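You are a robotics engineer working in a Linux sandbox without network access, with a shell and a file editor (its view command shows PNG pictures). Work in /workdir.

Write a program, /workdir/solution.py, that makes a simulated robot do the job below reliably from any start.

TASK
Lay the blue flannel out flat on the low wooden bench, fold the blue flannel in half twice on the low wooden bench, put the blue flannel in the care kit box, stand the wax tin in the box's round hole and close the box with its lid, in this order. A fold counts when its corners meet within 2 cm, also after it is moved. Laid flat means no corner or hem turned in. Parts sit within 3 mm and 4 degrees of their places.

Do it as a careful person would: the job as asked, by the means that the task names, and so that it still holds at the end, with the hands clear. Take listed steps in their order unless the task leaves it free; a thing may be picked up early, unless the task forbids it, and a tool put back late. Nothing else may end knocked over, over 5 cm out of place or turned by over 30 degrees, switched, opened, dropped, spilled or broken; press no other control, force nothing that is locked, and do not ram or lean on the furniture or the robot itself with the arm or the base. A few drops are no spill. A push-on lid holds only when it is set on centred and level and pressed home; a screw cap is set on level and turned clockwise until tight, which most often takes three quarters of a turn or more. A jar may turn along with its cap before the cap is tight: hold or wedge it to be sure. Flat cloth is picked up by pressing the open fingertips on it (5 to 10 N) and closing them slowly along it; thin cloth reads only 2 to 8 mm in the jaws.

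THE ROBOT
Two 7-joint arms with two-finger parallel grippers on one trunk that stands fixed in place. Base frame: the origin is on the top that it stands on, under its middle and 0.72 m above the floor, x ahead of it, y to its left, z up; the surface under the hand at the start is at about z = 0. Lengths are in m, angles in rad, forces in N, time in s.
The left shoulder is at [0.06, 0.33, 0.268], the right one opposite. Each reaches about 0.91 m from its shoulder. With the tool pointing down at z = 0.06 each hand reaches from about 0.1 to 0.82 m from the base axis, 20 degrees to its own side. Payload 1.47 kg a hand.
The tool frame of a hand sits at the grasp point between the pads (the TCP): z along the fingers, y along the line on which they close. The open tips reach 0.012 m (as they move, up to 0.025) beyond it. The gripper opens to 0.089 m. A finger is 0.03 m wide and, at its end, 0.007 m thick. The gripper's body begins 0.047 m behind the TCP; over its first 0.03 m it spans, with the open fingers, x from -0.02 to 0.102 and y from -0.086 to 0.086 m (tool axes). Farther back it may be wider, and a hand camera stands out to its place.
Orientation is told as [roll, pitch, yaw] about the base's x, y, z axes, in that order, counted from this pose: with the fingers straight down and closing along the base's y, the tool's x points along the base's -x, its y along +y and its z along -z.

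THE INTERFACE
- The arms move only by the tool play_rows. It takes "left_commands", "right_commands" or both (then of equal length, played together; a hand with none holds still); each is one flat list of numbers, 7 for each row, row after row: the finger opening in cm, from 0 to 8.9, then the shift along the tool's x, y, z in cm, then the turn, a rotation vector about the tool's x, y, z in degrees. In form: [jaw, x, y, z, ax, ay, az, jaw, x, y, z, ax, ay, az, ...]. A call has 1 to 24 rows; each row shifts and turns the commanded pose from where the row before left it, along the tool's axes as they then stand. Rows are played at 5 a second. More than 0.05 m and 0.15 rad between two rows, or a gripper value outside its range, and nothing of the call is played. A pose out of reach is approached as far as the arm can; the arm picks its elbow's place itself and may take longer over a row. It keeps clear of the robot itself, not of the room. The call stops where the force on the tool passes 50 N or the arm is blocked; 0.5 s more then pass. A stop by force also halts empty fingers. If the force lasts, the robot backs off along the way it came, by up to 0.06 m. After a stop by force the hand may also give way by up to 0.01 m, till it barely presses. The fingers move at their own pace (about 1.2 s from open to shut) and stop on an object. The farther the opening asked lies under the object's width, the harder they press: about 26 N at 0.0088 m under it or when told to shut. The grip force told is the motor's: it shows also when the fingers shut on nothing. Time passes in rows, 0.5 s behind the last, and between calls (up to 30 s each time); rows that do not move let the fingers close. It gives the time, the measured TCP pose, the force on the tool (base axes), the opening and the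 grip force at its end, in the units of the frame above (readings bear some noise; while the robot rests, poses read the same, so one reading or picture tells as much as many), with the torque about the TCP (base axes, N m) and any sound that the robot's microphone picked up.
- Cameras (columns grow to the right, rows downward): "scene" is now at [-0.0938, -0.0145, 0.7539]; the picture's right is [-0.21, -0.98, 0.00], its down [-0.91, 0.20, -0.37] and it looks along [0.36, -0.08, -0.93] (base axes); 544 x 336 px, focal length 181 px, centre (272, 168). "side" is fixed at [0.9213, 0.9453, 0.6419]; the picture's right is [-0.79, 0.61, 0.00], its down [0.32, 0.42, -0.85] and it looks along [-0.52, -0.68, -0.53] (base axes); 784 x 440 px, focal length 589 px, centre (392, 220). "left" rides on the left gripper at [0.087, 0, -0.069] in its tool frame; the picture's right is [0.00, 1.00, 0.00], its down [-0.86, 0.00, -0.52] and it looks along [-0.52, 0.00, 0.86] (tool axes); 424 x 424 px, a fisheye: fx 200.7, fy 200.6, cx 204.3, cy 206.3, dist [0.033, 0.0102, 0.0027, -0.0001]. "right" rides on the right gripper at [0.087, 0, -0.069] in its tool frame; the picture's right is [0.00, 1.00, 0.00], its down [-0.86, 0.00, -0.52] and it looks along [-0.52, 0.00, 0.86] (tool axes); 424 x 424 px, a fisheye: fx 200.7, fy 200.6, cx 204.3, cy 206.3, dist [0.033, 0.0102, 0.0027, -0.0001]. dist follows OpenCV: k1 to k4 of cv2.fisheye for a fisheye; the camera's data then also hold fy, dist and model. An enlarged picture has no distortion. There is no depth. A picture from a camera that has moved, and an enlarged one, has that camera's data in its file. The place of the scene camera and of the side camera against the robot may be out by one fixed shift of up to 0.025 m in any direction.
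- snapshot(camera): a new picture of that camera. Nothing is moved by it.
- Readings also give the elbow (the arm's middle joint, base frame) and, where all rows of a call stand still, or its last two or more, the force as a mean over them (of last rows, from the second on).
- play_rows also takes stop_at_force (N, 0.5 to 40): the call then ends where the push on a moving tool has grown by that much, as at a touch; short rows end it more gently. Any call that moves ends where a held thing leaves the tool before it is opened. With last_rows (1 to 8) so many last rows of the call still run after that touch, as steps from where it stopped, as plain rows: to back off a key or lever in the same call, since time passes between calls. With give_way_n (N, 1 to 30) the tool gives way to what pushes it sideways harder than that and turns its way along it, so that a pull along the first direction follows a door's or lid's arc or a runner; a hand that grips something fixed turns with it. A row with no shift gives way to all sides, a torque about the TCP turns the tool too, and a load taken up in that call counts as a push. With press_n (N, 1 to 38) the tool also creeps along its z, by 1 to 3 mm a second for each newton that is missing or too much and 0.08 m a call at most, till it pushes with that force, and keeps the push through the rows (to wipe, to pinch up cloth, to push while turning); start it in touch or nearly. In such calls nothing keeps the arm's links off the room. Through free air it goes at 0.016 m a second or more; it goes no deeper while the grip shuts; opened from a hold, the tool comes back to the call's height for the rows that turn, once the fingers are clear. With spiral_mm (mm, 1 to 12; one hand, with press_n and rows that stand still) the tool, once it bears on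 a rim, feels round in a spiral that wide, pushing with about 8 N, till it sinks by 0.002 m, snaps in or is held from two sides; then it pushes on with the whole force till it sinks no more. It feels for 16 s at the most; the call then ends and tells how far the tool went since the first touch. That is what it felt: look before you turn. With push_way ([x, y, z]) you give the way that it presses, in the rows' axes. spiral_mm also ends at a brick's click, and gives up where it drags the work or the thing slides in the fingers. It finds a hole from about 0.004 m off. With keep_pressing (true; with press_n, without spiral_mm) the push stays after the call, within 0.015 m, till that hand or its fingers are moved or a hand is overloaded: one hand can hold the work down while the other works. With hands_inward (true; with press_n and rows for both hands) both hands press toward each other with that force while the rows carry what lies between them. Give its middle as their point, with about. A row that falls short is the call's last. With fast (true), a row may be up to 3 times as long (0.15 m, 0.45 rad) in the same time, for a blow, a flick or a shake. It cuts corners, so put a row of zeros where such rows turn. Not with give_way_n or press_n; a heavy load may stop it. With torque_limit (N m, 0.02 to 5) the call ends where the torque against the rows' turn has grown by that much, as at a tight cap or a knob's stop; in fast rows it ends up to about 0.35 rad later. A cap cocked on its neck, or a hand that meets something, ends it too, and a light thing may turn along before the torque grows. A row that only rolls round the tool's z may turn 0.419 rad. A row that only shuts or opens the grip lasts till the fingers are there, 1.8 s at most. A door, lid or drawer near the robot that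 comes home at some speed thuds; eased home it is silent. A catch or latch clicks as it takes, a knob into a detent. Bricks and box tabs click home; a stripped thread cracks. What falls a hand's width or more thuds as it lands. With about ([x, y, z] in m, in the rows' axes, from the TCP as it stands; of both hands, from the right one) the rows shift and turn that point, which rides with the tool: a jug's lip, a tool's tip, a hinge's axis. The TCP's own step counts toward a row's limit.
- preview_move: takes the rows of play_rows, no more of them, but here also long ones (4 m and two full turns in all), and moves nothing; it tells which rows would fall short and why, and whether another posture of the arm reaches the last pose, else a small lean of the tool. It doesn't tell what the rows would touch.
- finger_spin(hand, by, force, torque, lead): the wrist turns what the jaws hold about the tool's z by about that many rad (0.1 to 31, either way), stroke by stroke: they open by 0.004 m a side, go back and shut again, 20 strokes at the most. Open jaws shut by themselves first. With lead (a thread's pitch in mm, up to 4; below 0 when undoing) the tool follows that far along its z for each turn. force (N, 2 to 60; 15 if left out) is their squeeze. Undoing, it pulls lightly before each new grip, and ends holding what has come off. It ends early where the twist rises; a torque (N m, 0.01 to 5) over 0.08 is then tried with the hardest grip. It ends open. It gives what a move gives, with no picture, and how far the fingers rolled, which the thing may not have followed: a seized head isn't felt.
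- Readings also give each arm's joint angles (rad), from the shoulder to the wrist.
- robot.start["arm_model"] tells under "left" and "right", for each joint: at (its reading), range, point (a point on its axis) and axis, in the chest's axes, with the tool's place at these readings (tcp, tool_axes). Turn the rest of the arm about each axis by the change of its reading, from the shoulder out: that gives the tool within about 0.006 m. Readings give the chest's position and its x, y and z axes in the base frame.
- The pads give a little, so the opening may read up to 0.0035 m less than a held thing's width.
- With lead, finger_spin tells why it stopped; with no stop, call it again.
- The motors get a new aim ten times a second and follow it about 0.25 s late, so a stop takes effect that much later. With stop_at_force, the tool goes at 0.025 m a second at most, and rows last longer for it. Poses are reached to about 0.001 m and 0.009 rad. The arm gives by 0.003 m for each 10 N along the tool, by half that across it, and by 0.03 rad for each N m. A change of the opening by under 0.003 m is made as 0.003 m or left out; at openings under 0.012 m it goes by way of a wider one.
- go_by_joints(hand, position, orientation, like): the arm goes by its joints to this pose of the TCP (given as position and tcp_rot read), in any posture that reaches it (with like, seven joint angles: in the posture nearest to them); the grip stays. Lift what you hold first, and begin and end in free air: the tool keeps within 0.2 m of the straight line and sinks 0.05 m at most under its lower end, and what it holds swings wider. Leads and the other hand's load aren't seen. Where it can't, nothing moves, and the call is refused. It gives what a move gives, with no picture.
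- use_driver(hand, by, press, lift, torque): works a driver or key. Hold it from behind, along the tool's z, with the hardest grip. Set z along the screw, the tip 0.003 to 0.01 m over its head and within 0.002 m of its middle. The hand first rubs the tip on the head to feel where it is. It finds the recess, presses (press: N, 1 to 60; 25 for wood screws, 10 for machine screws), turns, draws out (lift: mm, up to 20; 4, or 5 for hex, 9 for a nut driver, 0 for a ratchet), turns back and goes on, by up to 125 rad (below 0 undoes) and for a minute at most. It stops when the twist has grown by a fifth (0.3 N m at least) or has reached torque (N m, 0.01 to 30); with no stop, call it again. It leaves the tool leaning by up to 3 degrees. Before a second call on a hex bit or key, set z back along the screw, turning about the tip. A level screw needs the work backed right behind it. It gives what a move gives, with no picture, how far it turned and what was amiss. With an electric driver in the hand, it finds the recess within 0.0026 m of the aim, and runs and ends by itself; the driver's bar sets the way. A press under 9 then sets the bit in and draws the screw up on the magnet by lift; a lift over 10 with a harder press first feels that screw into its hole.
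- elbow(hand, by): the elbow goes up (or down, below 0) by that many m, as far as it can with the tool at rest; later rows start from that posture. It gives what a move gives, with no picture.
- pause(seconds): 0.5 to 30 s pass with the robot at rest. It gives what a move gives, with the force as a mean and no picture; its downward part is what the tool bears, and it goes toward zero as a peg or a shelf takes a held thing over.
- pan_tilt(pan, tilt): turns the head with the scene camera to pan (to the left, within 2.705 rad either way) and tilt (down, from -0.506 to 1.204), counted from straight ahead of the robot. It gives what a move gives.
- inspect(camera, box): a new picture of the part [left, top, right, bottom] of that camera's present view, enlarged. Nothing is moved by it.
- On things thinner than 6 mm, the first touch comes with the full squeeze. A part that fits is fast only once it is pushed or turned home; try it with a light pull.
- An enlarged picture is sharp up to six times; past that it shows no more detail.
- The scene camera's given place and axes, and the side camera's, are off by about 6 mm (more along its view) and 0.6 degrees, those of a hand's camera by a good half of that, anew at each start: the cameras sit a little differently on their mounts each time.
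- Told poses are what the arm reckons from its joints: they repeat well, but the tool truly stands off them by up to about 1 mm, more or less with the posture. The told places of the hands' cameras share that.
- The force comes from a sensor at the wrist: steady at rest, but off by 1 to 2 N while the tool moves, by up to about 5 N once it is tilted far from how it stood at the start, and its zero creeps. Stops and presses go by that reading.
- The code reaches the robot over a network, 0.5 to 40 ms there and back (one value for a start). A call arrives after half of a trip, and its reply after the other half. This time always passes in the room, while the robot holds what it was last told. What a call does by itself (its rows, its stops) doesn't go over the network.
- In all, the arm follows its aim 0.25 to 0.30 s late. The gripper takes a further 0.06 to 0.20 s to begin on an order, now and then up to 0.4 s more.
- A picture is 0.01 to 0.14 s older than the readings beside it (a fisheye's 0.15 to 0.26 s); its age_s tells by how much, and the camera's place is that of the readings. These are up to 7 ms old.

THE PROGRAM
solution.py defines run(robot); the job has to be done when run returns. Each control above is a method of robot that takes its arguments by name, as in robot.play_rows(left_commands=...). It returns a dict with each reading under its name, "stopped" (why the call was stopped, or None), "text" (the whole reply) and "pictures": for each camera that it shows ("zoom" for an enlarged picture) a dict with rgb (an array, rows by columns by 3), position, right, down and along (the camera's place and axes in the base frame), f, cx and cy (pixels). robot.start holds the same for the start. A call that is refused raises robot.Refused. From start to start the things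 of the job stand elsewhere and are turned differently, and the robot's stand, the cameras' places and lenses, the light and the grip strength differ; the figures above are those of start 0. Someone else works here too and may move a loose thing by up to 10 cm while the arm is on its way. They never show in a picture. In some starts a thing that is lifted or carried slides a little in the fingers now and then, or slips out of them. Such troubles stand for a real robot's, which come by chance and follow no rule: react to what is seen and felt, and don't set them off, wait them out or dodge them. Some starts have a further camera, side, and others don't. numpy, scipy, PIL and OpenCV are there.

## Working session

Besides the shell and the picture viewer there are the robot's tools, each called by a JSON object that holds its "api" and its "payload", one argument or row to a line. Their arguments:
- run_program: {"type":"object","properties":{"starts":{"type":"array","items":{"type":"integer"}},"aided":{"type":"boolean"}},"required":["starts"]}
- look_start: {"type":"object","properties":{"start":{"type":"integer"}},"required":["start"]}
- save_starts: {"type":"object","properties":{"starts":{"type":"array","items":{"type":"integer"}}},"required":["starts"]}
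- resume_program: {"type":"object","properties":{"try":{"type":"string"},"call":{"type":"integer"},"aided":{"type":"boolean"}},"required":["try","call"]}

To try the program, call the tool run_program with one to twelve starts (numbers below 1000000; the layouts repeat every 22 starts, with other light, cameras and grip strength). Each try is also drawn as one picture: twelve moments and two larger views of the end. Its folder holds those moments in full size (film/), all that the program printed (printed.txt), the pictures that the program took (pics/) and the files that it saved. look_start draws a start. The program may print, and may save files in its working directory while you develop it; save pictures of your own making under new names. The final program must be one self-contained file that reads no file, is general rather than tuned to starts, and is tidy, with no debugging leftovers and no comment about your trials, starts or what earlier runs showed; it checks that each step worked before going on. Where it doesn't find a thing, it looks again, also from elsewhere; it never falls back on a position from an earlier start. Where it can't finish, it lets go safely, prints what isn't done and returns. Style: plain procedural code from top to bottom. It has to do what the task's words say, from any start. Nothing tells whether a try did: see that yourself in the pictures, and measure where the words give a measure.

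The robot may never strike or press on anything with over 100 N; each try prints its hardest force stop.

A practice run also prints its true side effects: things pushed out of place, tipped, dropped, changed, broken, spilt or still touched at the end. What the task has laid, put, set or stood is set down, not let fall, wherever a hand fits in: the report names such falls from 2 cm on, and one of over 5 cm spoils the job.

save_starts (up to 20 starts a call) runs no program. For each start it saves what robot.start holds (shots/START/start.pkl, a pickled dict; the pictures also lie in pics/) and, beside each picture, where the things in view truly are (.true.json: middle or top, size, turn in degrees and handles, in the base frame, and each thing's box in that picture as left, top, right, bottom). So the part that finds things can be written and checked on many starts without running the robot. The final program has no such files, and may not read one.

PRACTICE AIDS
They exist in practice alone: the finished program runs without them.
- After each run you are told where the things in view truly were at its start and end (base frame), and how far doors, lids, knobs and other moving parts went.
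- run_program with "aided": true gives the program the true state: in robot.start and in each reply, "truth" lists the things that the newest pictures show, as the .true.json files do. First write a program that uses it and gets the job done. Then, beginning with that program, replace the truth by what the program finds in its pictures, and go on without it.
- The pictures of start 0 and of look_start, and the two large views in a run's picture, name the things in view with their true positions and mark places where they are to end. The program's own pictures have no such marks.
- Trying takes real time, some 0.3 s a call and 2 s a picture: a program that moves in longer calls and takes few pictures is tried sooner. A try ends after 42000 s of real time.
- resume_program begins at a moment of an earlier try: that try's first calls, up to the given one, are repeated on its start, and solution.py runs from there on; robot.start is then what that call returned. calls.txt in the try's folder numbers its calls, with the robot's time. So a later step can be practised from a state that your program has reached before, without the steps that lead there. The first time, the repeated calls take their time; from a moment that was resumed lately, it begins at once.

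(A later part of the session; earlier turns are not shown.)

```bash
cd /workdir && for s in 154 155 158 159 163 165; do echo "== $s"; awk '/STAT/{f=1} f' runs/072_start$s/log.txt | cut -c1-230 | grep -v "^    z[0-9]" | awk 'NR==1 || /s0 |s1 |s2 |s3 |lifted|down|left|back|scooped|!!/' ; done
```

```text
== 154
[ 457.4  3070] STAT back0.007 shovel0 force0 
 148s s0 a0.99 D20/22 [286 288 293 294] o0.99 z7: diag 1x in45 pull14.8 
 212s s0 a0.99 D1/2 [285 292 294 296] o0.98 z7: diag 13 in45 pull8.0 
 234s s0 a0.98 D-7/-5 [287 293 295 295] o0.98 z6: way-80 turn-37 l2.9/r2.9 sym-129,-129,125,131 l2.9/r2.9 
 276s s1 a0.52 [2 9] o0.51 z13: hem l axis10 far-299 l(z0.0 Fz11.8 Fo-1.9 inner0.77) r(z-0.3 Fz11.9 Fo-1.6 inner0.51) l10.8/r4.9 !! stopped in row 5 (right hand): the held thing left the tool;  
 331s s1 a0.51 [2 8] o0.51 z10: hem l axis11 far-292 l(z0.5 Fz11.1 Fo-1.9 inner0.66) r(z0.3 Fz11.3 Fo-1.4 inner0.67) l7.9/r4.9 
    lifted w7.9/4.3 top34 0(-2 -3 z1) 1(-263 -4 z15) 2(-263 4 z28) 3(-2 -2 z2) 
    back w53.3/52.7 top8 0(-3 -3 z1) 1(-297 -2 z1) 2(-296 3 z5) 3(-2 -2 z2) 
 365s s1 a0.52 [2 7] o0.52 z8: hem l axis11 far-300 l(z0.0 Fz11.2 Fo-2.2 inner0.50) r(z-0.4 Fz11.5 Fo-2.3 inner0.76) l6.5/r6.8 
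    lifted w5.6/6.5 top35 0(-7 -6 z1) 1(-261 -0 z17) 2(-263 7 z23) 3(-5 -5 z2) l5.6/r6.5 
    down w5.6/6.5 top32 0(-6 -6 z1) 1(-36 -4 z15) 2(-36 4 z21) 3(-4 -5 z3) 
    wiped w44.5/45.2 top20 0(-11 -7 z0) 1(-4 -5 z3) 2(-0 -1 z2) 3(-10 -5 z1) !! stopped in row 4 (right hand): the held thing left the tool;  
 426s s2 a0.28 [16] o0.27 z19: L158 0(-5 -3 z1) 1(2 -0 z14) 2(6 3 z11) 3(-3 -0 z3) l10.8 
    scooped w10.8 top20 0(-4 -3 z1) 1(1 -0 z16) 2(6 4 z12) 3(-3 -1 z3) 
    lifted w4.0 top56 0(-3 -2 z1) 1(-1 -1 z17) 2(6 2 z12) 3(-2 1 z3) 
 457s s3 a0.26 [24] o0.26 z28: L157 0(5 -2 z6) 1(-9 2 z25) 2(1 2 z22) 3(3 -2 z9)
== 155
[ 290.5  2081] STAT back0.012 shovel0 force0 
 155s s0 a1.00 D19/18 [288 289 293 294] o0.99 z7: diag 13 in45 pull13.2 
 175s s0 a0.97 D-10/-11 [286 287 291 291] o0.95 z7: way-70 turn-22 l2.8/r2.8 sym-130,-130,126,129 l2.8/r2.8 
 217s s1 a0.51 [2 5] o0.51 z11: hem l axis20 far-299 l(z0.2 Fz12.3 Fo-1.8 inner0.64) r(z-0.2 Fz12.3 Fo-1.8 inner0.58) l4.8/r3.2 
    lifted w4.8/3.2 top34 0(-6 4 z1) 1(-265 -2 z17) 2(-264 5 z23) 3(-6 3 z3) l4.8/r3.2 
    down w4.8/3.2 top32 0(-6 4 z1) 1(-33 -4 z15) 2(-32 3 z20) 3(-6 4 z3) 
    left w41.6/40.8 top20 0(-6 4 z1) 1(3 -2 z13) 2(14 0 z11) 3(-4 6 z3) 
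 258s s2 a0.28 [22] o0.27 z20: L159 0(-7 2 z1) 1(1 -4 z13) 2(12 -2 z11) 3(-6 4 z3) l6.0 
    scooped w6.0 top24 0(-7 1 z1) 1(2 -3 z14) 2(12 -1 z12) 3(-6 3 z3) 
    lifted w4.0 top53 0(-6 2 z1) 1(-0 -4 z15) 2(10 -3 z13) 3(-3 4 z3) 
 290s s3 a0.25 [20] o0.25 z27: L153 0(2 2 z6) 1(-5 -3 z24) 2(2 -1 z21) 3(2 2 z8)
== 158
[ 272.5  1914] STAT back0.007 shovel1 force0 
 138s s0 a0.99 D23/21 [286 289 293 294] o0.98 z8: diag 1x in45 pull14.5 
 158s s0 a0.98 D-9/-11 [287 289 291 292] o0.97 z7: way-78 turn-30 l2.8/r2.8 sym-131,-128,129,129 l2.8/r2.8 
 199s s1 a0.51 [3 6] o0.51 z10: hem l axis13 far-299 l(z0.3 Fz12.0 Fo-1.9 inner0.77) r(z-0.4 Fz10.7 Fo-1.3 inner0.50) l4.8/r3.2 
    lifted w4.8/2.8 top35 0(-5 2 z1) 1(-264 -2 z16) 2(-264 5 z22) 3(-4 2 z3) l4.8/r2.8 
    down w4.8/2.8 top33 0(-5 3 z1) 1(-31 -5 z15) 2(-31 2 z20) 3(-5 3 z3) 
    left w46.8/46.4 top20 0(-6 2 z1) 1(4 -2 z14) 2(11 2 z12) 3(-4 3 z3) 
 239s s2 a0.28 [21] o0.27 z20: L159 0(-8 1 z1) 1(3 -3 z14) 2(10 0 z12) 3(-5 2 z3) l(z0.8 Fz8.4 Fo1.5 inner0.27) l10.8 
    scooped w10.8 top22 0(-6 2 z1) 1(-0 -5 z16) 2(10 -1 z14) 3(-3 4 z3) 
    lifted w8.0 top54 0(-6 3 z1) 1(-1 -6 z16) 2(11 -1 z14) 3(-4 4 z3) 
 272s s3 a0.27 [21] o0.26 z28: L161 0(-0 3 z6) 1(-9 -1 z25) 2(10 -4 z22) 3(-0 3 z8)
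== 159
[ 400.3  2940] STAT back0.012 shovel1 force0 
 133s s0 a0.98 D26/18 [285 286 287 288] o0.97 z15: hem0 295 lx:32/rx:32 
 153s s0 a1.00 D23/20 [287 291 293 294] o0.98 z8: diag 13 in45 pull13.9 
 173s s0 a0.98 D-7/-11 [289 289 291 293] o0.97 z7: way-81 turn-38 l2.7/r2.7 sym-128,-131,126,131 l2.7/r2.7 
 213s s1 a0.51 [3 5] o0.51 z12: hem l axis9 far-298 l(z0.4 Fz10.8 Fo-1.2 inner0.66) r(z-0.4 Fz12.2 Fo-1.6 inner0.84) l10.5/r3.1 
    lifted w10.5/2.7 top35 0(-5 2 z1) 1(-267 -8 z14) 2(-267 3 z30) 3(-6 1 z4) 
    back w53.0/53.0 top10 0(-5 2 z1) 1(-298 -8 z1) 2(-298 1 z8) 3(-6 1 z4) 
 249s s1 a0.53 [ 3 12] o0.51 z10: hem l axis9 far-301 l(z0.6 Fz10.1 Fo-1.2 inner0.63) r(z-0.2 Fz11.2 Fo-0.5 inner0.63) l2.4/r4.4 
    lifted w2.0/4.4 top31 0(-8 -0 z1) 1(-297 -14 z1) 2(-268 -5 z25) 3(-10 0 z4) 
    back w53.0/52.4 top10 0(-8 -0 z1) 1(-302 -12 z1) 2(-303 -5 z7) 3(-10 0 z4) 
 286s s1 a0.52 [4 9] o0.51 z10: hem l axis9 far-299 l(z0.0 Fz10.7 Fo-1.2 inner0.72) r(z-0.7 Fz11.9 Fo-1.3 inner0.52) l10.9/r4.4 
    lifted w10.9/3.1 top36 0(-5 2 z1) 1(-266 -19 z17) 2(-266 -3 z29) 3(-8 3 z4) 
    back w52.7/54.1 top11 0(-5 2 z1) 1(-296 -15 z1) 2(-298 -6 z3) 3(-8 3 z4) 
 323s s1 a0.52 [4 9] o0.51 z11: hem l axis8 far-296 l(z0.2 Fz10.1 Fo-1.0 inner0.57) r(z0.0 Fz10.7 Fo-0.6 inner0.59) l10.9/r3.7 
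    lifted w10.9/3.1 top35 0(-3 0 z1) 1(-288 -27 z2) 2(-265 -5 z27) 3(-6 2 z3) l10.9/r3.1 
    down w10.9/3.1 top34 0(-3 2 z1) 1(-153 -129 z14) 2(-35 0 z25) 3(-6 3 z4) 
    left w39.4/42.2 top33 0(-3 2 z1) 1(-154 -129 z8) 2(3 -6 z7) 3(-5 4 z2) 
 364s s2 a0.28 [ 2 12] o0.27 z33: L168 0(36 34 z1) 1(-114 -97 z8) 2(43 26 z7) 3(35 36 z2) l(z1.6 Fz7.3 Fo-0.4 inner0.47) l6.5 
    scooped w6.5 top31 0(32 33 z1) 1(-99 -93 z30) 2(38 25 z7) 3(30 35 z2) 
    lifted w5.1 top68 0(27 31 z1) 1(-84 -87 z67) 2(33 23 z7) 3(25 33 z2) 
 400s s3 a0.27 [ 3 15] o0.27 z37: L165 0(37 33 z6) 1(-120 -86 z21) 2(45 21 z15) 3(38 32 z9)
== 163
[ 281.2  2040] STAT back0.007 shovel0 force0 
 151s s0 a1.00 D23/21 [286 289 294 295] o0.98 z7: diag 1x in45 pull14.6 
 171s s0 a0.98 D-10/-11 [286 289 289 291] o0.96 z8: way-72 turn-30 l3.3/r2.7 sym-129,-131,125,129 l2.7/r2.7 
 211s s1 a0.52 [2 4] o0.51 z12: hem l axis18 far-300 l(z-0.1 Fz12.0 Fo-1.5 inner0.71) r(z-0.4 Fz10.9 Fo-1.4 inner0.73) l4.8/r3.3 
    lifted w4.8/3.3 top35 0(-9 1 z1) 1(-266 -4 z17) 2(-266 3 z23) 3(-8 2 z3) l4.8/r3.3 
    down w4.8/2.7 top33 0(-9 1 z1) 1(-33 -4 z16) 2(-33 2 z21) 3(-8 3 z3) 
    left w46.5/45.9 top19 0(-9 1 z1) 1(1 -3 z15) 2(9 1 z12) 3(-6 3 z3) 
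 251s s2 a0.28 [21] o0.27 z19: L159 0(-8 1 z1) 1(2 -4 z15) 2(10 0 z12) 3(-5 3 z3) l4.8 
    scooped w4.8 top30 0(-8 -1 z1) 1(4 -3 z15) 2(11 1 z12) 3(-6 2 z3) 
    lifted w4.5 top57 0(-6 1 z1) 1(2 -4 z16) 2(9 1 z14) 3(-5 2 z3) 
 281s s3 a0.26 [20] o0.25 z28: L153 0(-0 3 z6) 1(-3 -4 z24) 2(2 -1 z22) 3(1 2 z8)
== 165
[ 349.5  2523] STAT back0.012 shovel0 force0 
 145s s0 a1.00 D15/14 [287 287 294 294] o0.99 z7: diag 13 in45 pull12.0 
 165s s0 a1.00 D-6/-8 [287 292 292 294] o0.99 z8: way-74 turn-30 l2.4/r2.7 sym-131,-130,125,130 l2.4/r2.7 
 204s s1 a0.52 [2 4] o0.51 z12: hem l axis16 far-299 l(z0.2 Fz10.4 Fo-1.7 inner0.58) r(z0.0 Fz11.3 Fo-2.2 inner0.75) l8.8/r4.1 !! the right hand fell short 
 256s s1 a0.51 [2 6] o0.50 z12: hem l axis18 far-290 l(z0.2 Fz12.1 Fo-0.9 inner0.46) r(z0.4 Fz11.1 Fo-0.8 inner0.55) l4.8/r4.8 
    lifted w4.4/4.8 top37 0(-2 -4 z1) 1(-260 -0 z17) 2(-259 5 z23) 3(-1 -3 z2) l4.4/r4.8 
    down w4.8/4.8 top34 0(-1 -5 z1) 1(-29 -7 z14) 2(-29 -1 z20) 3(-0 -4 z3) 
    wiped w39.3/41.1 top21 0(-9 -6 z0) 1(2 -7 z3) 2(7 -4 z1) 3(-8 -4 z1) !! stopped in row 4 (left hand): the held thing left the tool;  
 316s s2 a0.27 [19] o0.27 z19: L158 0(-6 -1 z1) 1(1 -1 z15) 2(9 1 z12) 3(-4 1 z3) l4.1 
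    scooped w4.1 top29 0(-6 -1 z1) 1(2 -1 z16) 2(9 2 z13) 3(-5 0 z3) 
    lifted w4.1 top57 0(-5 -0 z1) 1(1 -2 z16) 2(8 0 z13) 3(-4 2 z3) 
 350s s3 a0.25 [19] o0.25 z28: L155 0(2 2 z6) 1(-3 -4 z23) 2(1 -1 z20) 3(0 3 z9)
```

```bash
cd /workdir && for s in 167 168 171 172 173 175; do echo "== $s"; awk '/STAT/{f=1} f' runs/072_start$s/log.txt | cut -c1-230 | grep -v "^    z[0-9]" | awk 'NR==1 || /s0 |s1 |s2 |s3 |lifted|down|left|back|scooped|!!/' ; done
```

```text
== 167
[ 289.0  2037] STAT back0.007 shovel1 force0 
 150s s0 a0.99 D14/14 [288 289 293 296] o0.99 z8: diag 13 in45 pull12.0 
 171s s0 a0.99 D-9/-10 [286 290 294 295] o0.98 z7: way-74 turn-30 l3.3/r2.6 sym-132,-132,125,129 l2.6/r2.6 
 212s s1 a0.52 [3 7] o0.51 z12: hem l axis16 far-300 l(z-0.2 Fz11.3 Fo-1.9 inner0.63) r(z-0.3 Fz12.6 Fo-2.2 inner0.60) l5.9/r4.3 
    lifted w5.0/3.6 top35 0(-9 -2 z1) 1(-266 -7 z18) 2(-266 1 z24) 3(-7 -1 z2) l5.0/r3.6 
    down w5.0/3.6 top33 0(-8 -2 z1) 1(-33 -7 z16) 2(-33 1 z21) 3(-5 -1 z2) 
    left w45.9/46.9 top19 0(-5 -3 z1) 1(6 -7 z14) 2(12 -2 z11) 3(-1 -1 z3) 
 254s s2 a0.27 [20] o0.27 z19: L158 0(-8 0 z1) 1(3 -4 z14) 2(9 1 z11) 3(-5 2 z3) l(z0.3 Fz7.0 Fo1.4 inner0.18) l9.9 
    scooped w9.9 top23 0(-7 1 z1) 1(-0 -5 z16) 2(11 0 z12) 3(-3 4 z3) 
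    lifted w9.2 top55 0(-7 2 z1) 1(-1 -7 z16) 2(10 -0 z13) 3(-2 5 z3) 
 289s s3 a0.26 [22] o0.26 z30: L160 0(1 2 z6) 1(-11 -1 z24) 2(7 -3 z21) 3(3 2 z8)
== 168
[ 326.7  2525] STAT back0.012 shovel1 force0 
 132s s0 a1.00 D16/15 [285 289 293 293] o0.98 z7: refused diag 13 in45 pull12.4 
 178s s0 a0.98 D-6/-6 [287 288 290 294] o0.98 z7: way-64 turn-15 l3.6/r2.9 sym-130,-129,123,130 l3.1/r2.9 
 217s s1 a0.51 [2 6] o0.51 z11: hem l axis27 far-299 l(z0.3 Fz11.5 Fo-1.4 inner0.63) r(z-0.1 Fz11.2 Fo-1.7 inner0.69) l9.6/r6.5 
    lifted w9.6/6.5 top35 0(-9 3 z1) 1(-268 -2 z17) 2(-267 5 z22) 3(-8 3 z3) 
    back w52.5/53.6 top8 0(-12 -0 z1) 1(-303 -3 z1) 2(-302 2 z2) 3(-10 -1 z3) 
 255s s1 a0.52 [2 5] o0.51 z8: hem l axis27 far-296 l(z0.9 Fz10.8 Fo-1.7 inner0.72) r(z0.2 Fz10.7 Fo-1.8 inner0.66) l6.0/r7.5 
    lifted w5.7/7.5 top32 0(-4 -0 z1) 1(-264 2 z14) 2(-265 7 z18) 3(-3 -1 z3) l5.7/r7.5 
    down w5.7/7.5 top31 0(-2 -0 z1) 1(-30 -2 z14) 2(-30 3 z17) 3(-1 -0 z3) 
    left w42.1/42.1 top18 0(-8 -1 z1) 1(1 2 z14) 2(4 2 z12) 3(-5 0 z3) 
 294s s2 a0.27 [17] o0.26 z18: L157 0(-6 -2 z1) 1(3 1 z14) 2(6 1 z12) 3(-3 -0 z3) l(z0.8 Fz7.9 Fo1.8 inner0.24) l9.9 
    scooped w9.9 top19 0(-4 -1 z1) 1(-1 0 z18) 2(5 1 z16) 3(-1 0 z3) 
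    lifted w3.9 top59 0(-1 -1 z1) 1(-8 2 z18) 2(8 -0 z17) 3(1 -0 z2) 
 327s s3 a0.25 [31] o0.25 z29: L155 0(4 0 z6) 1(-18 4 z26) 2(8 -2 z21) 3(6 -2 z8)
== 171
[ 346.3  2334] STAT back0.007 shovel0 force1 
 193s s0 a0.99 D14/15 [288 289 292 295] o0.98 z6: diag 13 in45 pull12.3 
 214s s0 a0.99 D-9/-8 [286 291 293 293] o0.97 z8: way-74 turn-30 l2.7/r2.7 sym-131,-131,125,130 l2.7/r2.7 
 256s s1 a0.52 [2 5] o0.51 z11: hem l axis16 far-299 l(z-0.3 Fz10.5 Fo-1.7 inner0.56) r(z0.4 Fz10.4 Fo-0.9 inner0.69) l6.5/r5.9 
    lifted w5.9/4.9 top36 0(-10 -5 z1) 1(-268 -4 z18) 2(-267 2 z31) 3(-10 -3 z2) 
    back w52.9/52.9 top9 0(-10 -5 z1) 1(-303 -4 z1) 2(-303 2 z2) 3(-10 -3 z2) 
 294s s1 a0.52 [2 5] o0.51 z9: hem l axis17 far-296 l(z0.1 Fz11.4 Fo-1.7 inner0.69) r(z0.6 Fz10.0 Fo-1.0 inner0.63) l5.9/r5.9 !! the right hand fell short 
 346s sNone a0.50 [2 3] o0.50 z13: !! the flannel doesn't lie neatly
== 172
[ 328.0  2464] STAT back0.012 shovel0 force1 
 156s s0 a0.99 D17/20 [284 291 294 296] o1.00 z10: diag 13 in45 pull14.0 
 176s s0 a0.97 D-11/-7 [288 289 293 294] o0.98 z8: way-75 turn-30 l2.9/r2.4 sym-129,-133,128,132 l2.9/r2.4 
 216s s1 a0.51 [4 5] o0.52 z11: hem l axis14 far-300 l(z-0.3 Fz11.1 Fo-2.1 inner0.52) r(z-0.3 Fz9.9 Fo-1.0 inner0.69) l5.3/r6.5 
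    lifted w5.3/6.5 top35 0(-9 -1 z1) 1(-269 -6 z17) 2(-268 1 z23) 3(-6 0 z2) 
    back w52.8/53.2 top8 0(-10 -1 z1) 1(-303 -5 z1) 2(-302 -2 z3) 3(-7 0 z2) 
 253s s1 a0.52 [3 4] o0.52 z8: hem l axis15 far-298 l(z0.0 Fz11.8 Fo-1.7 inner0.67) r(z0.0 Fz11.7 Fo-1.2 inner0.50) l6.7/r7.2 
    lifted w6.7/7.2 top34 0(-6 -2 z1) 1(-269 -5 z16) 2(-268 0 z21) 3(-3 -0 z2) l6.7/r7.2 
    down w6.7/7.2 top32 0(-6 -2 z1) 1(-32 -5 z14) 2(-31 1 z19) 3(-2 -0 z2) 
    left w41.5/42.0 top19 0(-7 -3 z1) 1(6 -2 z16) 2(12 -3 z12) 3(-2 -1 z3) 
 293s s2 a0.27 [21] o0.27 z19: L157 0(-9 -1 z1) 1(3 0 z16) 2(10 -0 z12) 3(-4 1 z3) l6.5 
    scooped w6.5 top27 0(-9 -2 z1) 1(3 0 z17) 2(9 1 z13) 3(-4 1 z3) 
    lifted w4.0 top57 0(-8 -1 z1) 1(3 -0 z17) 2(9 0 z13) 3(-4 1 z3) 
 328s s3 a0.25 [20] o0.25 z32: L153 0(4 -1 z6) 1(-3 0 z25) 2(4 -0 z22) 3(-6 1 z8)
== 173
[ 366.5  2739] STAT back0.007 shovel1 force1 
 115s s0 a0.99 D18/17 [286 289 293 295] o0.98 z7: diag 13 in45 pull12.9 
 136s s0 a0.99 D-8/-8 [288 290 292 296] o0.98 z8: way-76 turn-30 l2.9/r2.9 sym-131,-131,125,131 l2.9/r2.9 
 176s s1 a0.52 [2 5] o0.51 z12: hem l axis14 far-298 l(z-0.4 Fz11.2 Fo-1.9 inner0.64) r(z-0.3 Fz11.3 Fo-2.0 inner0.58) l9.9/r4.0 
    lifted w9.9/4.4 top35 0(-8 -4 z1) 1(-270 -6 z16) 2(-268 0 z35) 3(-6 -2 z2) 
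    back w52.8/52.8 top10 0(-8 -4 z1) 1(-300 -9 z1) 2(-300 -2 z7) 3(-6 -2 z2) 
 217s s1 a0.52 [3 9] o0.51 z10: hem l axis14 far-299 l(z0.2 Fz11.2 Fo-2.3 inner0.59) r(z-0.1 Fz11.6 Fo-1.3 inner0.76) l4.0/r4.4 
    lifted w1.5/4.4 top32 0(-7 -3 z1) 1(-299 -11 z1) 2(-267 2 z31) 3(-7 -1 z2) 
    back w52.8/53.2 top9 0(-7 -3 z1) 1(-301 -7 z1) 2(-298 -0 z5) 3(-7 -1 z2) 
 254s s1 a0.52 [2 8] o0.51 z9: hem l axis14 far-297 l(z-0.4 Fz11.6 Fo-1.4 inner0.71) r(z-0.7 Fz11.1 Fo-1.8 inner0.68) l9.9/r9.7 
    lifted w9.9/9.7 top40 0(-5 -7 z1) 1(-264 -6 z16) 2(-262 1 z40) 3(-4 -4 z2) 
    back w53.2/53.2 top8 0(-5 -7 z1) 1(-296 -5 z1) 2(-294 2 z6) 3(-4 -4 z2) 
 290s s1 a0.52 [2 8] o0.51 z8: hem l axis15 far-295 l(z0.0 Fz10.9 Fo-1.6 inner0.79) r(z-0.4 Fz11.4 Fo-1.1 inner0.67) l9.9/r4.0 
    lifted w9.9/3.3 top34 0(-5 -4 z1) 1(-265 -1 z17) 2(-264 8 z33) 3(-5 -2 z2) l9.9/r3.3 
    down w9.9/3.3 top32 0(-5 -2 z1) 1(-100 -29 z7) 2(-35 -1 z31) 3(-5 -0 z3) 
    left w44.4/47.3 top25 0(-4 -0 z1) 1(-85 -47 z7) 2(7 3 z4) 3(-4 2 z3) 
 332s s2 a0.27 [106] o0.26 z25: L158 0(17 11 z1) 1(-64 -37 z7) 2(29 13 z4) 3(18 13 z3) l(z0.1 Fz7.5 Fo0.8 inner0.10) l9.7 
    scooped w9.7 top27 0(18 11 z1) 1(-66 -38 z6) 2(30 13 z5) 3(18 14 z2) 
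    lifted w7.7 top54 0(18 11 z1) 1(-66 -36 z12) 2(30 11 z6) 3(17 13 z2) 
 366s s3 a0.26 [29] o0.25 z29: L157 0(3 2 z6) 1(-15 -5 z26) 2(11 0 z14) 3(1 3 z8)
== 175
[ 289.5  2194] STAT back0.012 shovel1 force1 
 115s s0 a1.00 D17/22 [287 290 290 293] o0.98 z12: diag 13 in45 pull14.8 
 138s s0 a0.98 D-14/-10 [287 287 287 288] o0.95 z12: way-77 turn-30 l2.7/r2.7 sym-128,-127,127,132 l2.7/r2.7 
 179s s1 a0.52 [2 5] o0.51 z11: hem l axis14 far-298 l(z1.2 Fz11.8 Fo-1.1 inner0.48) r(z-0.3 Fz10.9 Fo-1.0 inner0.56) l6.0/r6.8 
    lifted w6.0/6.4 top32 0(-5 2 z1) 1(-265 2 z16) 2(-265 7 z21) 3(-5 1 z3) 
    back w52.8/52.4 top9 0(-5 2 z1) 1(-296 2 z1) 2(-296 6 z2) 3(-5 1 z3) 
 219s s1 a0.52 [2 4] o0.51 z9: hem l axis14 far-295 l(z1.6 Fz10.5 Fo-2.6 inner0.39) r(z0.2 Fz11.4 Fo-1.6 inner0.58) l6.4/r7.2 
    lifted w6.4/7.2 top32 0(-4 3 z1) 1(-265 3 z15) 2(-264 7 z20) 3(-4 1 z3) l6.4/r7.2 
    down w6.4/7.2 top31 0(-3 2 z1) 1(-31 -3 z13) 2(-30 1 z18) 3(-2 1 z3) 
    left w39.6/42.0 top20 0(-5 2 z1) 1(5 2 z11) 2(10 2 z10) 3(-2 2 z3) 
 257s s2 a0.27 [18] o0.27 z20: L159 0(-7 -0 z1) 1(3 -0 z11) 2(8 0 z10) 3(-4 0 z3) l(z1.3 Fz8.0 Fo0.2 inner-0.07) l8.0 
    scooped w8.0 top22 0(-6 -0 z1) 1(1 -2 z15) 2(9 0 z12) 3(-4 1 z3) 
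    lifted w4.4 top53 0(-6 3 z1) 1(0 -5 z16) 2(8 -2 z14) 3(-3 4 z3) 
 290s s3 a0.27 [23] o0.26 z25: L158 0(-1 6 z6) 1(-3 -6 z25) 2(3 -5 z21) 3(1 5 z8)
```

```bash
cd /workdir && for s in 155 163 165 172; do echo "== $s"; awk '/STAT/{f=1} f' runs/072_start$s/log.txt | cut -c1-200 | tail -13; done; cat seq.py; python3 seq.py "flap (down|released|wiped|left)|flap side left" 6 300 072_155:0:999 072_163:0:999
```

```text
== 155
    down w4.8/3.2 top32 0(-6 4 z1) 1(-33 -4 z15) 2(-32 3 z20) 3(-6 4 z3) 
    released w23.6/24.4 top27 0(-6 4 z1) 1(-10 -4 z21) 2(7 1 z18) 3(-6 5 z3) 
    wiped w39.6/41.6 top21 0(-13 3 z1) 1(-6 -5 z3) 2(4 0 z1) 3(-14 3 z1) 
    left w41.6/40.8 top20 0(-6 4 z1) 1(3 -2 z13) 2(14 0 z11) 3(-4 6 z3) 
 258s s2 a0.28 [22] o0.27 z20: L159 0(-7 2 z1) 1(1 -4 z13) 2(12 -2 z11) 3(-6 4 z3) l6.0 
    scooped w6.0 top24 0(-7 1 z1) 1(2 -3 z14) 2(12 -1 z12) 3(-6 3 z3) 
    lifted w4.0 top53 0(-6 2 z1) 1(-0 -4 z15) 2(10 -3 z13) 3(-3 4 z3) 
    z35 w4.0 0(-5 2 z1) 1(-1 -4 z15) 2(9 -2 z13) 3(-3 4 z3) 
    z70 w4.0 0(-6 2 z1) 1(-1 -4 z15) 2(10 -2 z13) 3(-4 4 z3) 
    z70 w4.0 0(-7 3 z1) 1(3 -4 z8) 2(8 -3 z5) 3(-4 4 z3) 
    z50 w4.0 0(1 3 z6) 1(-4 -4 z24) 2(2 -2 z21) 3(2 3 z8) 
    z16 w4.0 0(1 2 z6) 1(-4 -4 z23) 2(2 -1 z21) 3(1 2 z8) 
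 290s s3 a0.25 [20] o0.25 z27: L153 0(2 2 z6) 1(-5 -3 z24) 2(2 -1 z21) 3(2 2 z8)
== 163
    down w4.8/2.7 top33 0(-9 1 z1) 1(-33 -4 z16) 2(-33 2 z21) 3(-8 3 z3) 
    released w24.0/24.0 top30 0(-9 1 z1) 1(-13 -5 z21) 2(2 2 z19) 3(-7 3 z3) 
    wiped w44.1/44.4 top20 0(-15 1 z1) 1(-4 -4 z2) 2(2 1 z1) 3(-14 2 z1) 
    left w46.5/45.9 top19 0(-9 1 z1) 1(1 -3 z15) 2(9 1 z12) 3(-6 3 z3) 
 251s s2 a0.28 [21] o0.27 z19: L159 0(-8 1 z1) 1(2 -4 z15) 2(10 0 z12) 3(-5 3 z3) l4.8 
    scooped w4.8 top30 0(-8 -1 z1) 1(4 -3 z15) 2(11 1 z12) 3(-6 2 z3) 
    lifted w4.5 top57 0(-6 1 z1) 1(2 -4 z16) 2(9 1 z14) 3(-5 2 z3) 
    z35 w4.5 0(-7 0 z1) 1(2 -4 z16) 2(9 1 z13) 3(-4 3 z3) 
    z70 w4.5 0(-6 1 z1) 1(1 -4 z16) 2(9 -0 z13) 3(-4 3 z3) 
    z70 w4.5 0(-6 2 z1) 1(4 -3 z9) 2(7 -1 z7) 3(-5 3 z3) 
    z50 w4.5 0(-0 3 z6) 1(-2 -5 z24) 2(2 -1 z21) 3(0 2 z8) 
    z16 w4.5 0(-0 3 z6) 1(-3 -4 z24) 2(2 -1 z22) 3(1 3 z8) 
 281s s3 a0.26 [20] o0.25 z28: L153 0(-0 3 z6) 1(-3 -4 z24) 2(2 -1 z22) 3(1 2 z8)
== 165
    lifted w4.4/4.8 top37 0(-2 -4 z1) 1(-260 -0 z17) 2(-259 5 z23) 3(-1 -3 z2) l4.4/r4.8 
    down w4.8/4.8 top34 0(-1 -5 z1) 1(-29 -7 z14) 2(-29 -1 z20) 3(-0 -4 z3) 
    released w23.6/23.6 top22 0(-1 -4 z1) 1(-5 -7 z22) 2(7 -2 z20) 3(-0 -3 z2) 
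    wiped w39.3/41.1 top21 0(-9 -6 z0) 1(2 -7 z3) 2(7 -4 z1) 3(-8 -4 z1) !! stopped in row 4 (left hand): the held thing left the tool;  
 316s s2 a0.27 [19] o0.27 z19: L158 0(-6 -1 z1) 1(1 -1 z15) 2(9 1 z12) 3(-4 1 z3) l4.1 
    scooped w4.1 top29 0(-6 -1 z1) 1(2 -1 z16) 2(9 2 z13) 3(-5 0 z3) 
    lifted w4.1 top57 0(-5 -0 z1) 1(1 -2 z16) 2(8 0 z13) 3(-4 2 z3) 
    z35 w4.1 0(-5 0 z1) 1(1 -3 z16) 2(7 0 z12) 3(-4 2 z3) 
    z70 w4.1 0(-4 1 z1) 1(1 -3 z16) 2(7 -0 z12) 3(-4 2 z3) 
    z70 w4.1 0(-3 2 z1) 1(1 -3 z9) 2(4 -2 z6) 3(-3 3 z3) 
    z50 w4.1 0(2 2 z6) 1(-3 -4 z23) 2(1 -1 z20) 3(-0 3 z8) 
    z16 w4.1 0(2 2 z6) 1(-3 -4 z23) 2(1 -1 z20) 3(0 3 z9) 
 350s s3 a0.25 [19] o0.25 z28: L155 0(2 2 z6) 1(-3 -4 z23) 2(1 -1 z20) 3(0 3 z9)
== 172
    down w6.7/7.2 top32 0(-6 -2 z1) 1(-32 -5 z14) 2(-31 1 z19) 3(-2 -0 z2) 
    released w24.0/24.0 top22 0(-6 -2 z1) 1(-8 -3 z22) 2(6 -1 z17) 3(-2 -0 z3) 
    wiped w39.1/39.6 top21 0(-15 -3 z0) 1(-1 -2 z2) 2(4 -1 z1) 3(-12 -1 z1) 
    left w41.5/42.0 top19 0(-7 -3 z1) 1(6 -2 z16) 2(12 -3 z12) 3(-2 -1 z3) 
 293s s2 a0.27 [21] o0.27 z19: L157 0(-9 -1 z1) 1(3 0 z16) 2(10 -0 z12) 3(-4 1 z3) l6.5 
    scooped w6.5 top27 0(-9 -2 z1) 1(3 0 z17) 2(9 1 z13) 3(-4 1 z3) 
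    lifted w4.0 top57 0(-8 -1 z1) 1(3 -0 z17) 2(9 0 z13) 3(-4 1 z3) 
    z35 w4.0 0(-7 -2 z1) 1(3 0 z17) 2(9 1 z13) 3(-5 1 z3) 
    z70 w4.0 0(-7 -2 z1) 1(4 0 z15) 2(9 0 z13) 3(-6 1 z3) 
    z70 w4.0 0(-8 -1 z1) 1(5 0 z8) 2(11 -1 z4) 3(-8 1 z2) 
    z50 w4.0 0(5 -1 z6) 1(-4 0 z25) 2(5 -0 z22) 3(-5 1 z8) 
    z16 w4.0 0(4 -1 z6) 1(-3 -0 z25) 2(4 0 z22) 3(-5 2 z8) 
 328s s3 a0.25 [20] o0.25 z32: L153 0(4 -1 z6) 1(-3 0 z25) 2(4 -0 z22) 3(-6 1 z8)
"""seq.py rundir t0 t1 tagregex cols height : montage of pictures in a time window"""
exec(open('/workdir/dev.py').read())
import re
ims=[]
for spec in sys.argv[4:]:
    d,t0,t1=spec.split(':'); d='runs/'+d.replace('_','_start')
    for e in events(d):
        if float(t0)<=e['clock']<=float(t1) and re.fullmatch(sys.argv[1],e['tag']):
            im=cv2.imread(e['file']); im=(255*(im/255.)**0.55).astype(np.uint8) if e['tag']=='gathered' else im; H=int(sys.argv[3])
            if e['camera']=='side' and im.shape[1]>im.shape[0]*1.4: c=(im.shape[1]-int(im.shape[0]*1.4))//2; im=im[:,c:im.shape[1]-c]
            im=cv2.resize(im,(int(im.shape[1]*H/im.shape[0]),H),interpolation=cv2.INTER_AREA); ims.append(label(im,'%s %.0f %s'%(d[14:],e['clock'],e['tag'])))
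n=int(sys.argv[2]); rows=[np.hstack(ims[k:k+n]) for k in range(0,len(ims),n)]; W=max(r.shape[1] for r in rows)
cv2.imwrite('/tmp/a.png',np.vstack([np.pad(r,((0,0),(0,W-r.shape[1]),(0,0))) for r in rows])); print(len(ims))
12
```

View /tmp/a.png

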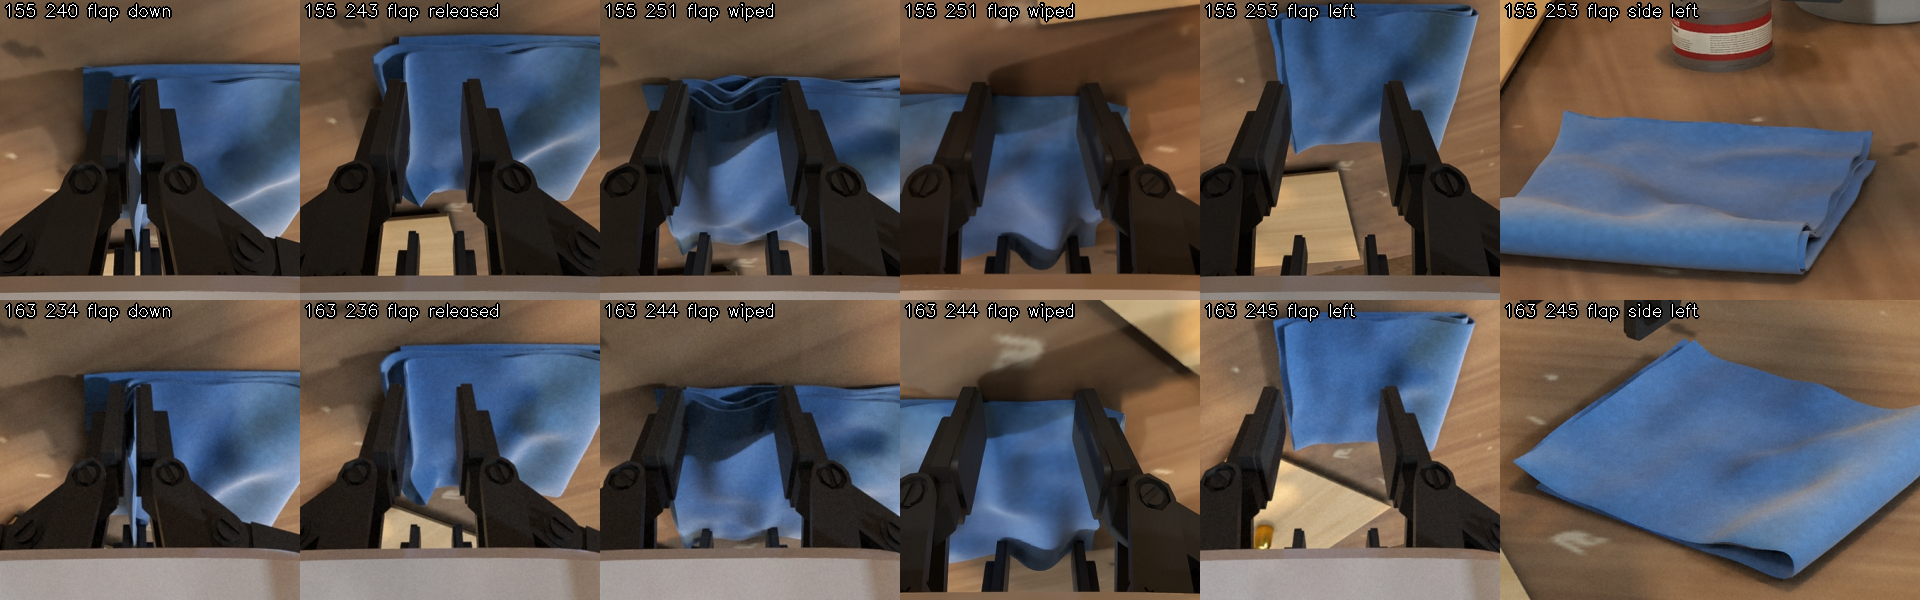

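```bash
cd /workdir && ls runs | cut -c1-3 | uniq -c | tail -12; for n in 067 068 069 070 071; do for d in runs/${n}_*; do [ -f $d/log.txt ] || continue; echo "$(basename $d) $(grep -o 'STAT .*' $d/log.txt | cut -c1-60) :: $(grep -E '^    (lifted|taken) w[0-9.]+/' $d/log.txt | cut -c5-95 | grep lifted | tr '\n' '|')"; done; done | cut -c1-330
```

```text
      1 060
      1 061
      1 062
      1 063
     12 064
      1 065
      1 066
      2 067
      2 068
     12 069
     12 070
     12 072
069_start110 STAT  :: lifted w3.1/5.1 top48 0(-9 -2 z1) 1(-255 -7 z22) 2(-256 -4 z35) 3(-12 0 z11) |
069_start111 STAT  :: lifted w4.9/1.9 top38 0(-1 0 z1) 1(-268 -2 z19) 2(-268 2 z24) 3(-4 3 z2) |
069_start113 STAT  :: 
069_start114 STAT  :: lifted w5.1/1.9 top35 0(-6 -1 z1) 1(-271 -7 z19) 2(-271 -0 z21) 3(-7 -1 z3) |
069_start117 STAT  :: 
069_start119 STAT  :: lifted w5.9/4.8 top37 0(-2 2 z1) 1(-264 -5 z6) 2(-255 -3 z31) 3(-4 2 z3) |
069_start120 STAT  :: lifted w2.0/1.6 top35 0(-3 1 z1) 1(-294 -8 z1) 2(-268 -2 z33) 3(-4 1 z3) |lifted w2.3/1.6 top47 0(-5 4 z1) 1(-268 -4 z28) 2(-268 -4 z44) 3(-7 4 z3) |lifted w1.6/1.6 top49 0(-6 5 z1) 1(-296 -3 z3) 2(-268 -6 z49) 3(-8 5 z3) !! the fingers got|lifted w2.3/4.3 top46 0(-1 2 z1) 1(-267 -7 z28) 2(-267 -10 z44) 3(-
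069_start121 STAT  :: lifted w2.4/1.9 top35 0(-4 -0 z1) 1(-297 -5 z1) 2(-269 3 z20) 3(-5 0 z2) |lifted w3.6/1.9 top36 0(-7 2 z1) 1(-270 -10 z17) 2(-269 -4 z23) 3(-8 4 z2) |
069_start122 STAT  :: 
069_start123 STAT  :: lifted w4.5/6.4 top38 0(-3 2 z1) 1(-256 -1 z18) 2(-257 5 z23) 3(-4 4 z2) |
069_start126 STAT  :: lifted w4.0/4.8 top40 0(-5 2 z1) 1(-254 -11 z22) 2(-255 -0 z22) 3(-7 2 z3) |
069_start129 STAT  :: lifted w4.4/3.6 top37 0(-10 -4 z1) 1(-270 -5 z19) 2(-270 1 z24) 3(-11 -1 z2) |
070_start132 STAT box0.015  :: lifted w8.6/2.9 top39 0(-10 -1 z1) 1(-269 -7 z16) 2(-268 -3 z39) 3(-8 0 z2) |
070_start134 STAT box-0.02  :: 
070_start136 STAT box-0.02  :: lifted w5.2/2.4 top35 0(-2 -8 z1) 1(-265 -3 z16) 2(-264 3 z23) 3(-2 -7 z2) |
070_start137 STAT box-0.02  :: 
070_start140 STAT box0.015  :: 
070_start141 STAT box-0.02  :: lifted w5.3/2.4 top36 0(-9 2 z1) 1(-267 -4 z17) 2(-266 3 z23) 3(-8 2 z2) |
070_start145 STAT box-0.02  :: lifted w8.0/3.8 top35 0(-6 -3 z1) 1(-269 -2 z18) 2(-269 5 z30) 3(-4 -0 z2) |
070_start146 STAT box0.015  :: lifted w4.9/4.3 top34 0(-6 -2 z1) 1(-265 -2 z16) 2(-264 4 z22) 3(-6 -2 z3) |
070_start149 STAT box0.015  :: lifted w4.3/8.8 top37 0(-7 -1 z1) 1(-266 -3 z17) 2(-265 3 z24) 3(-6 0 z2) |
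070_start150 STAT box-0.02  :: lifted w4.9/3.0 top36 0(-9 -1 z1) 1(-264 -6 z17) 2(-265 4 z22) 3(-8 -0 z3) |
070_start151 STAT box0.015  :: lifted w6.8/4.6 top36 0(-9 -2 z1) 1(-267 -2 z17) 2(-267 4 z32) 3(-7 -1 z2) |
070_start153 STAT box-0.02  :: lifted w4.8/3.2 top35 0(-6 3 z1) 1(-263 -0 z15) 2(-263 7 z22) 3(-7 3 z5) |
```

```bash
cd /workdir && for s in 154 165 171; do echo == $s; grep -n -E "stopped|fell short" runs/072_start$s/log.txt | cut -c1-700; done; grep -n -B3 -A2 -E "^(29[0-9]|30[0-9])\." runs/072_start154/moves.txt | cut -c1-220 | head -20
```

```text
== 154
61:[ 297.1  1780] stopped stopped in row 5 (right hand): the held thing left the tool; the commanded pose is now the measured one
70:    raise Trouble(stopped)
71:<run_path>.Trouble: stopped in row 5 (right hand): the held thing left the tool; the commanded pose is now the measured one
97:[ 398.9  2641] stopped stopped in row 4 (right hand): the held thing left the tool; the commanded pose is now the measured one
109:    raise Trouble(stopped)
110:<run_path>.Trouble: stopped in row 4 (right hand): the held thing left the tool; the commanded pose is now the measured one
137: 276s s1 a0.52 [2 9] o0.51 z13: hem l axis10 far-299 l(z0.0 Fz11.8 Fo-1.9 inner0.77) r(z-0.3 Fz11.9 Fo-1.6 inner0.51) l10.8/r4.9 !! stopped in row 5 (right hand): the held thing left the tool;  
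147:    wiped w44.5/45.2 top20 0(-11 -7 z0) 1(-4 -5 z3) 2(-0 -1 z2) 3(-10 -5 z1) !! stopped in row 4 (right hand): the held thing left the tool;  
== 165
50:[ 222.6  1482] fell short right [ 0.517   0.0634  0.025  -4.4296  0.0288  0.0084  0.    ] clock: 222.6
82:    raise Trouble(stopped)
83:<run_path>.Trouble: the right hand fell short
100:[ 289.3  2051] stopped stopped in row 4 (left hand): the held thing left the tool; the commanded pose is now the measured one
112:    raise Trouble(stopped)
113:<run_path>.Trouble: stopped in row 4 (left hand): the held thing left the tool; the commanded pose is now the measured one
135: 204s s1 a0.52 [2 4] o0.51 z12: hem l axis16 far-299 l(z0.2 Fz10.4 Fo-1.7 inner0.58) r(z0.0 Fz11.3 Fo-2.2 inner0.75) l8.8/r4.1 !! the right hand fell short 
140:    wiped w39.3/41.1 top21 0(-9 -6 z0) 1(2 -7 z3) 2(7 -4 z1) 3(-8 -4 z1) !! stopped in row 4 (left hand): the held thing left the tool;  
== 171
66:[ 310.1  2114] fell short right [ 0.5225  0.0635  0.025  -4.4183  0.0287  0.0087  0.    ] clock: 310.1
98:    raise Trouble(stopped)
99:<run_path>.Trouble: the right hand fell short
131: 294s s1 a0.52 [2 5] o0.51 z9: hem l axis17 far-296 l(z0.1 Fz11.4 Fo-1.7 inner0.69) r(z0.6 Fz10.0 Fo-1.0 inner0.63) l5.9/r5.9 !! the right hand fell short 
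139-285.5 go_by_joints l [ 0.514  0.102  0.1   -1.4  ] [ 0.52  0.28 -0.07  1.99  0.07  0.92  2.14] 0.0887 0.0 r [ 0.542 -0.027  0.1   -4.537] [ 0.58  0.48 -0.04  1.69  0.05  1.03  1.92] 0.0364 0.0
140-287.2 play_rows l [ 0.513  0.103  0.05  -1.393] [ 0.51  0.37 -0.07  2.02  0.09  0.81  2.13] 0.0392 0.1 r [ 0.541 -0.029  0.05  -4.537] [ 0.59  0.55 -0.04  1.74  0.05  0.91  1.92] 0.0392 0.1
141-289.4 play_rows l [ 0.513  0.102  0.008 -1.401] [ 0.48  0.45 -0.02  2.04  0.07  0.7   2.14] 0.0392 0.0 r [ 0.541 -0.029  0.008 -4.537] [ 0.58  0.62 -0.04  1.75  0.06  0.82  1.91] 0.0392 0.0
142:291.0 play_rows l [ 0.516  0.102  0.    -1.4  ] [ 0.47  0.48 -0.02  2.03  0.08  0.69  2.13] 0.0409 1.8 r [ 0.544 -0.028 -0.    -4.548] [ 0.58  0.64 -0.04  1.74  0.06  0.81  1.91] 0.0409 1.3
143:293.7 play_rows l [ 0.5    0.098  0.002 -1.389] [ 0.46  0.46 -0.    2.04  0.11  0.72  2.13] 0.0108 20.8 r [ 0.526 -0.029  0.001 -4.54 ] [ 0.58  0.63 -0.02  1.75  0.08  0.87  1.9 ] 0.0049 2.7
144:294.8 pause l [ 0.5    0.098  0.002 -1.389] [ 0.46  0.46 -0.    2.04  0.11  0.72  2.13] 0.0108 20.8 r [ 0.526 -0.029  0.001 -4.54 ] [ 0.58  0.63 -0.02  1.74  0.08  0.87  1.9 ] 0.0049 2.9
145:296.0 pause l [ 0.5    0.098  0.002 -1.389] [ 0.46  0.46 -0.    2.04  0.11  0.72  2.13] 0.0108 20.9 r [ 0.526 -0.029  0.001 -4.54 ] [ 0.58  0.63 -0.02  1.74  0.08  0.87  1.9 ] 0.0049 3.0
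146:297.1 play_rows l [ 0.491  0.1    0.018 -1.403] [ 0.51  0.35 -0.03  2.17  0.05  0.61  2.18] 0.0108 21.2 r [ 0.519 -0.035  0.017 -4.533] [ 0.59  0.51 -0.03  1.92  0.07  0.71  1.91] 0.0 17.4
147:298.7 play_rows l [ 0.491  0.1    0.018 -1.403] [ 0.51  0.35 -0.03  2.17  0.05  0.61  2.18] 0.0108 20.8 r [ 0.519 -0.035  0.017 -4.533] [ 0.59  0.51 -0.03  1.92  0.07  0.71  1.91] 0.0248 0.0
148:303.4 play_rows l [ 0.491  0.1    0.018 -1.403] [ 0.51  0.35 -0.03  2.17  0.05  0.61  2.18] 0.0108 20.8 r [ 0.519 -0.035  0.12  -4.533] [ 0.62  0.33 -0.05  1.86  0.02  0.95  1.95] 0.0248 0.1
149:304.4 play_rows l [ 0.49   0.1    0.007 -1.403] [ 0.51  0.38 -0.03  2.18  0.05  0.58  2.18] 0.0108 20.5 r [ 0.518 -0.035  0.12  -4.533] [ 0.62  0.33 -0.05  1.86  0.02  0.95  1.95] 0.0248 0.0
150:305.9 play_rows l [ 0.491  0.1    0.007 -1.403] [ 0.51  0.38 -0.03  2.17  0.05  0.58  2.18] 0.036 0.1 r [ 0.518 -0.035  0.12  -4.533] [ 0.62  0.33 -0.05  1.86  0.02  0.95  1.95] 0.0248 0.1
151-310.9 play_rows l [ 0.491  0.101  0.12  -1.403] [ 0.53  0.16 -0.04  2.1   0.01  0.88  2.22] 0.036 0.0 r [ 0.518 -0.035  0.12  -4.533] [ 0.62  0.33 -0.05  1.86  0.02  0.95  1.95] 0.0248 0.0
152-313.2 go_by_joints l [ 0.655  0.238  0.326 -2.398] [ 0.18  0.51 -0.04  1.    0.02  1.63  0.89] 0.036 0.1 r [ 0.518 -0.035  0.12  -4.533] [ 0.62  0.33 -0.05  1.86  0.02  0.95  1.95] 0.0248 0.0
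```

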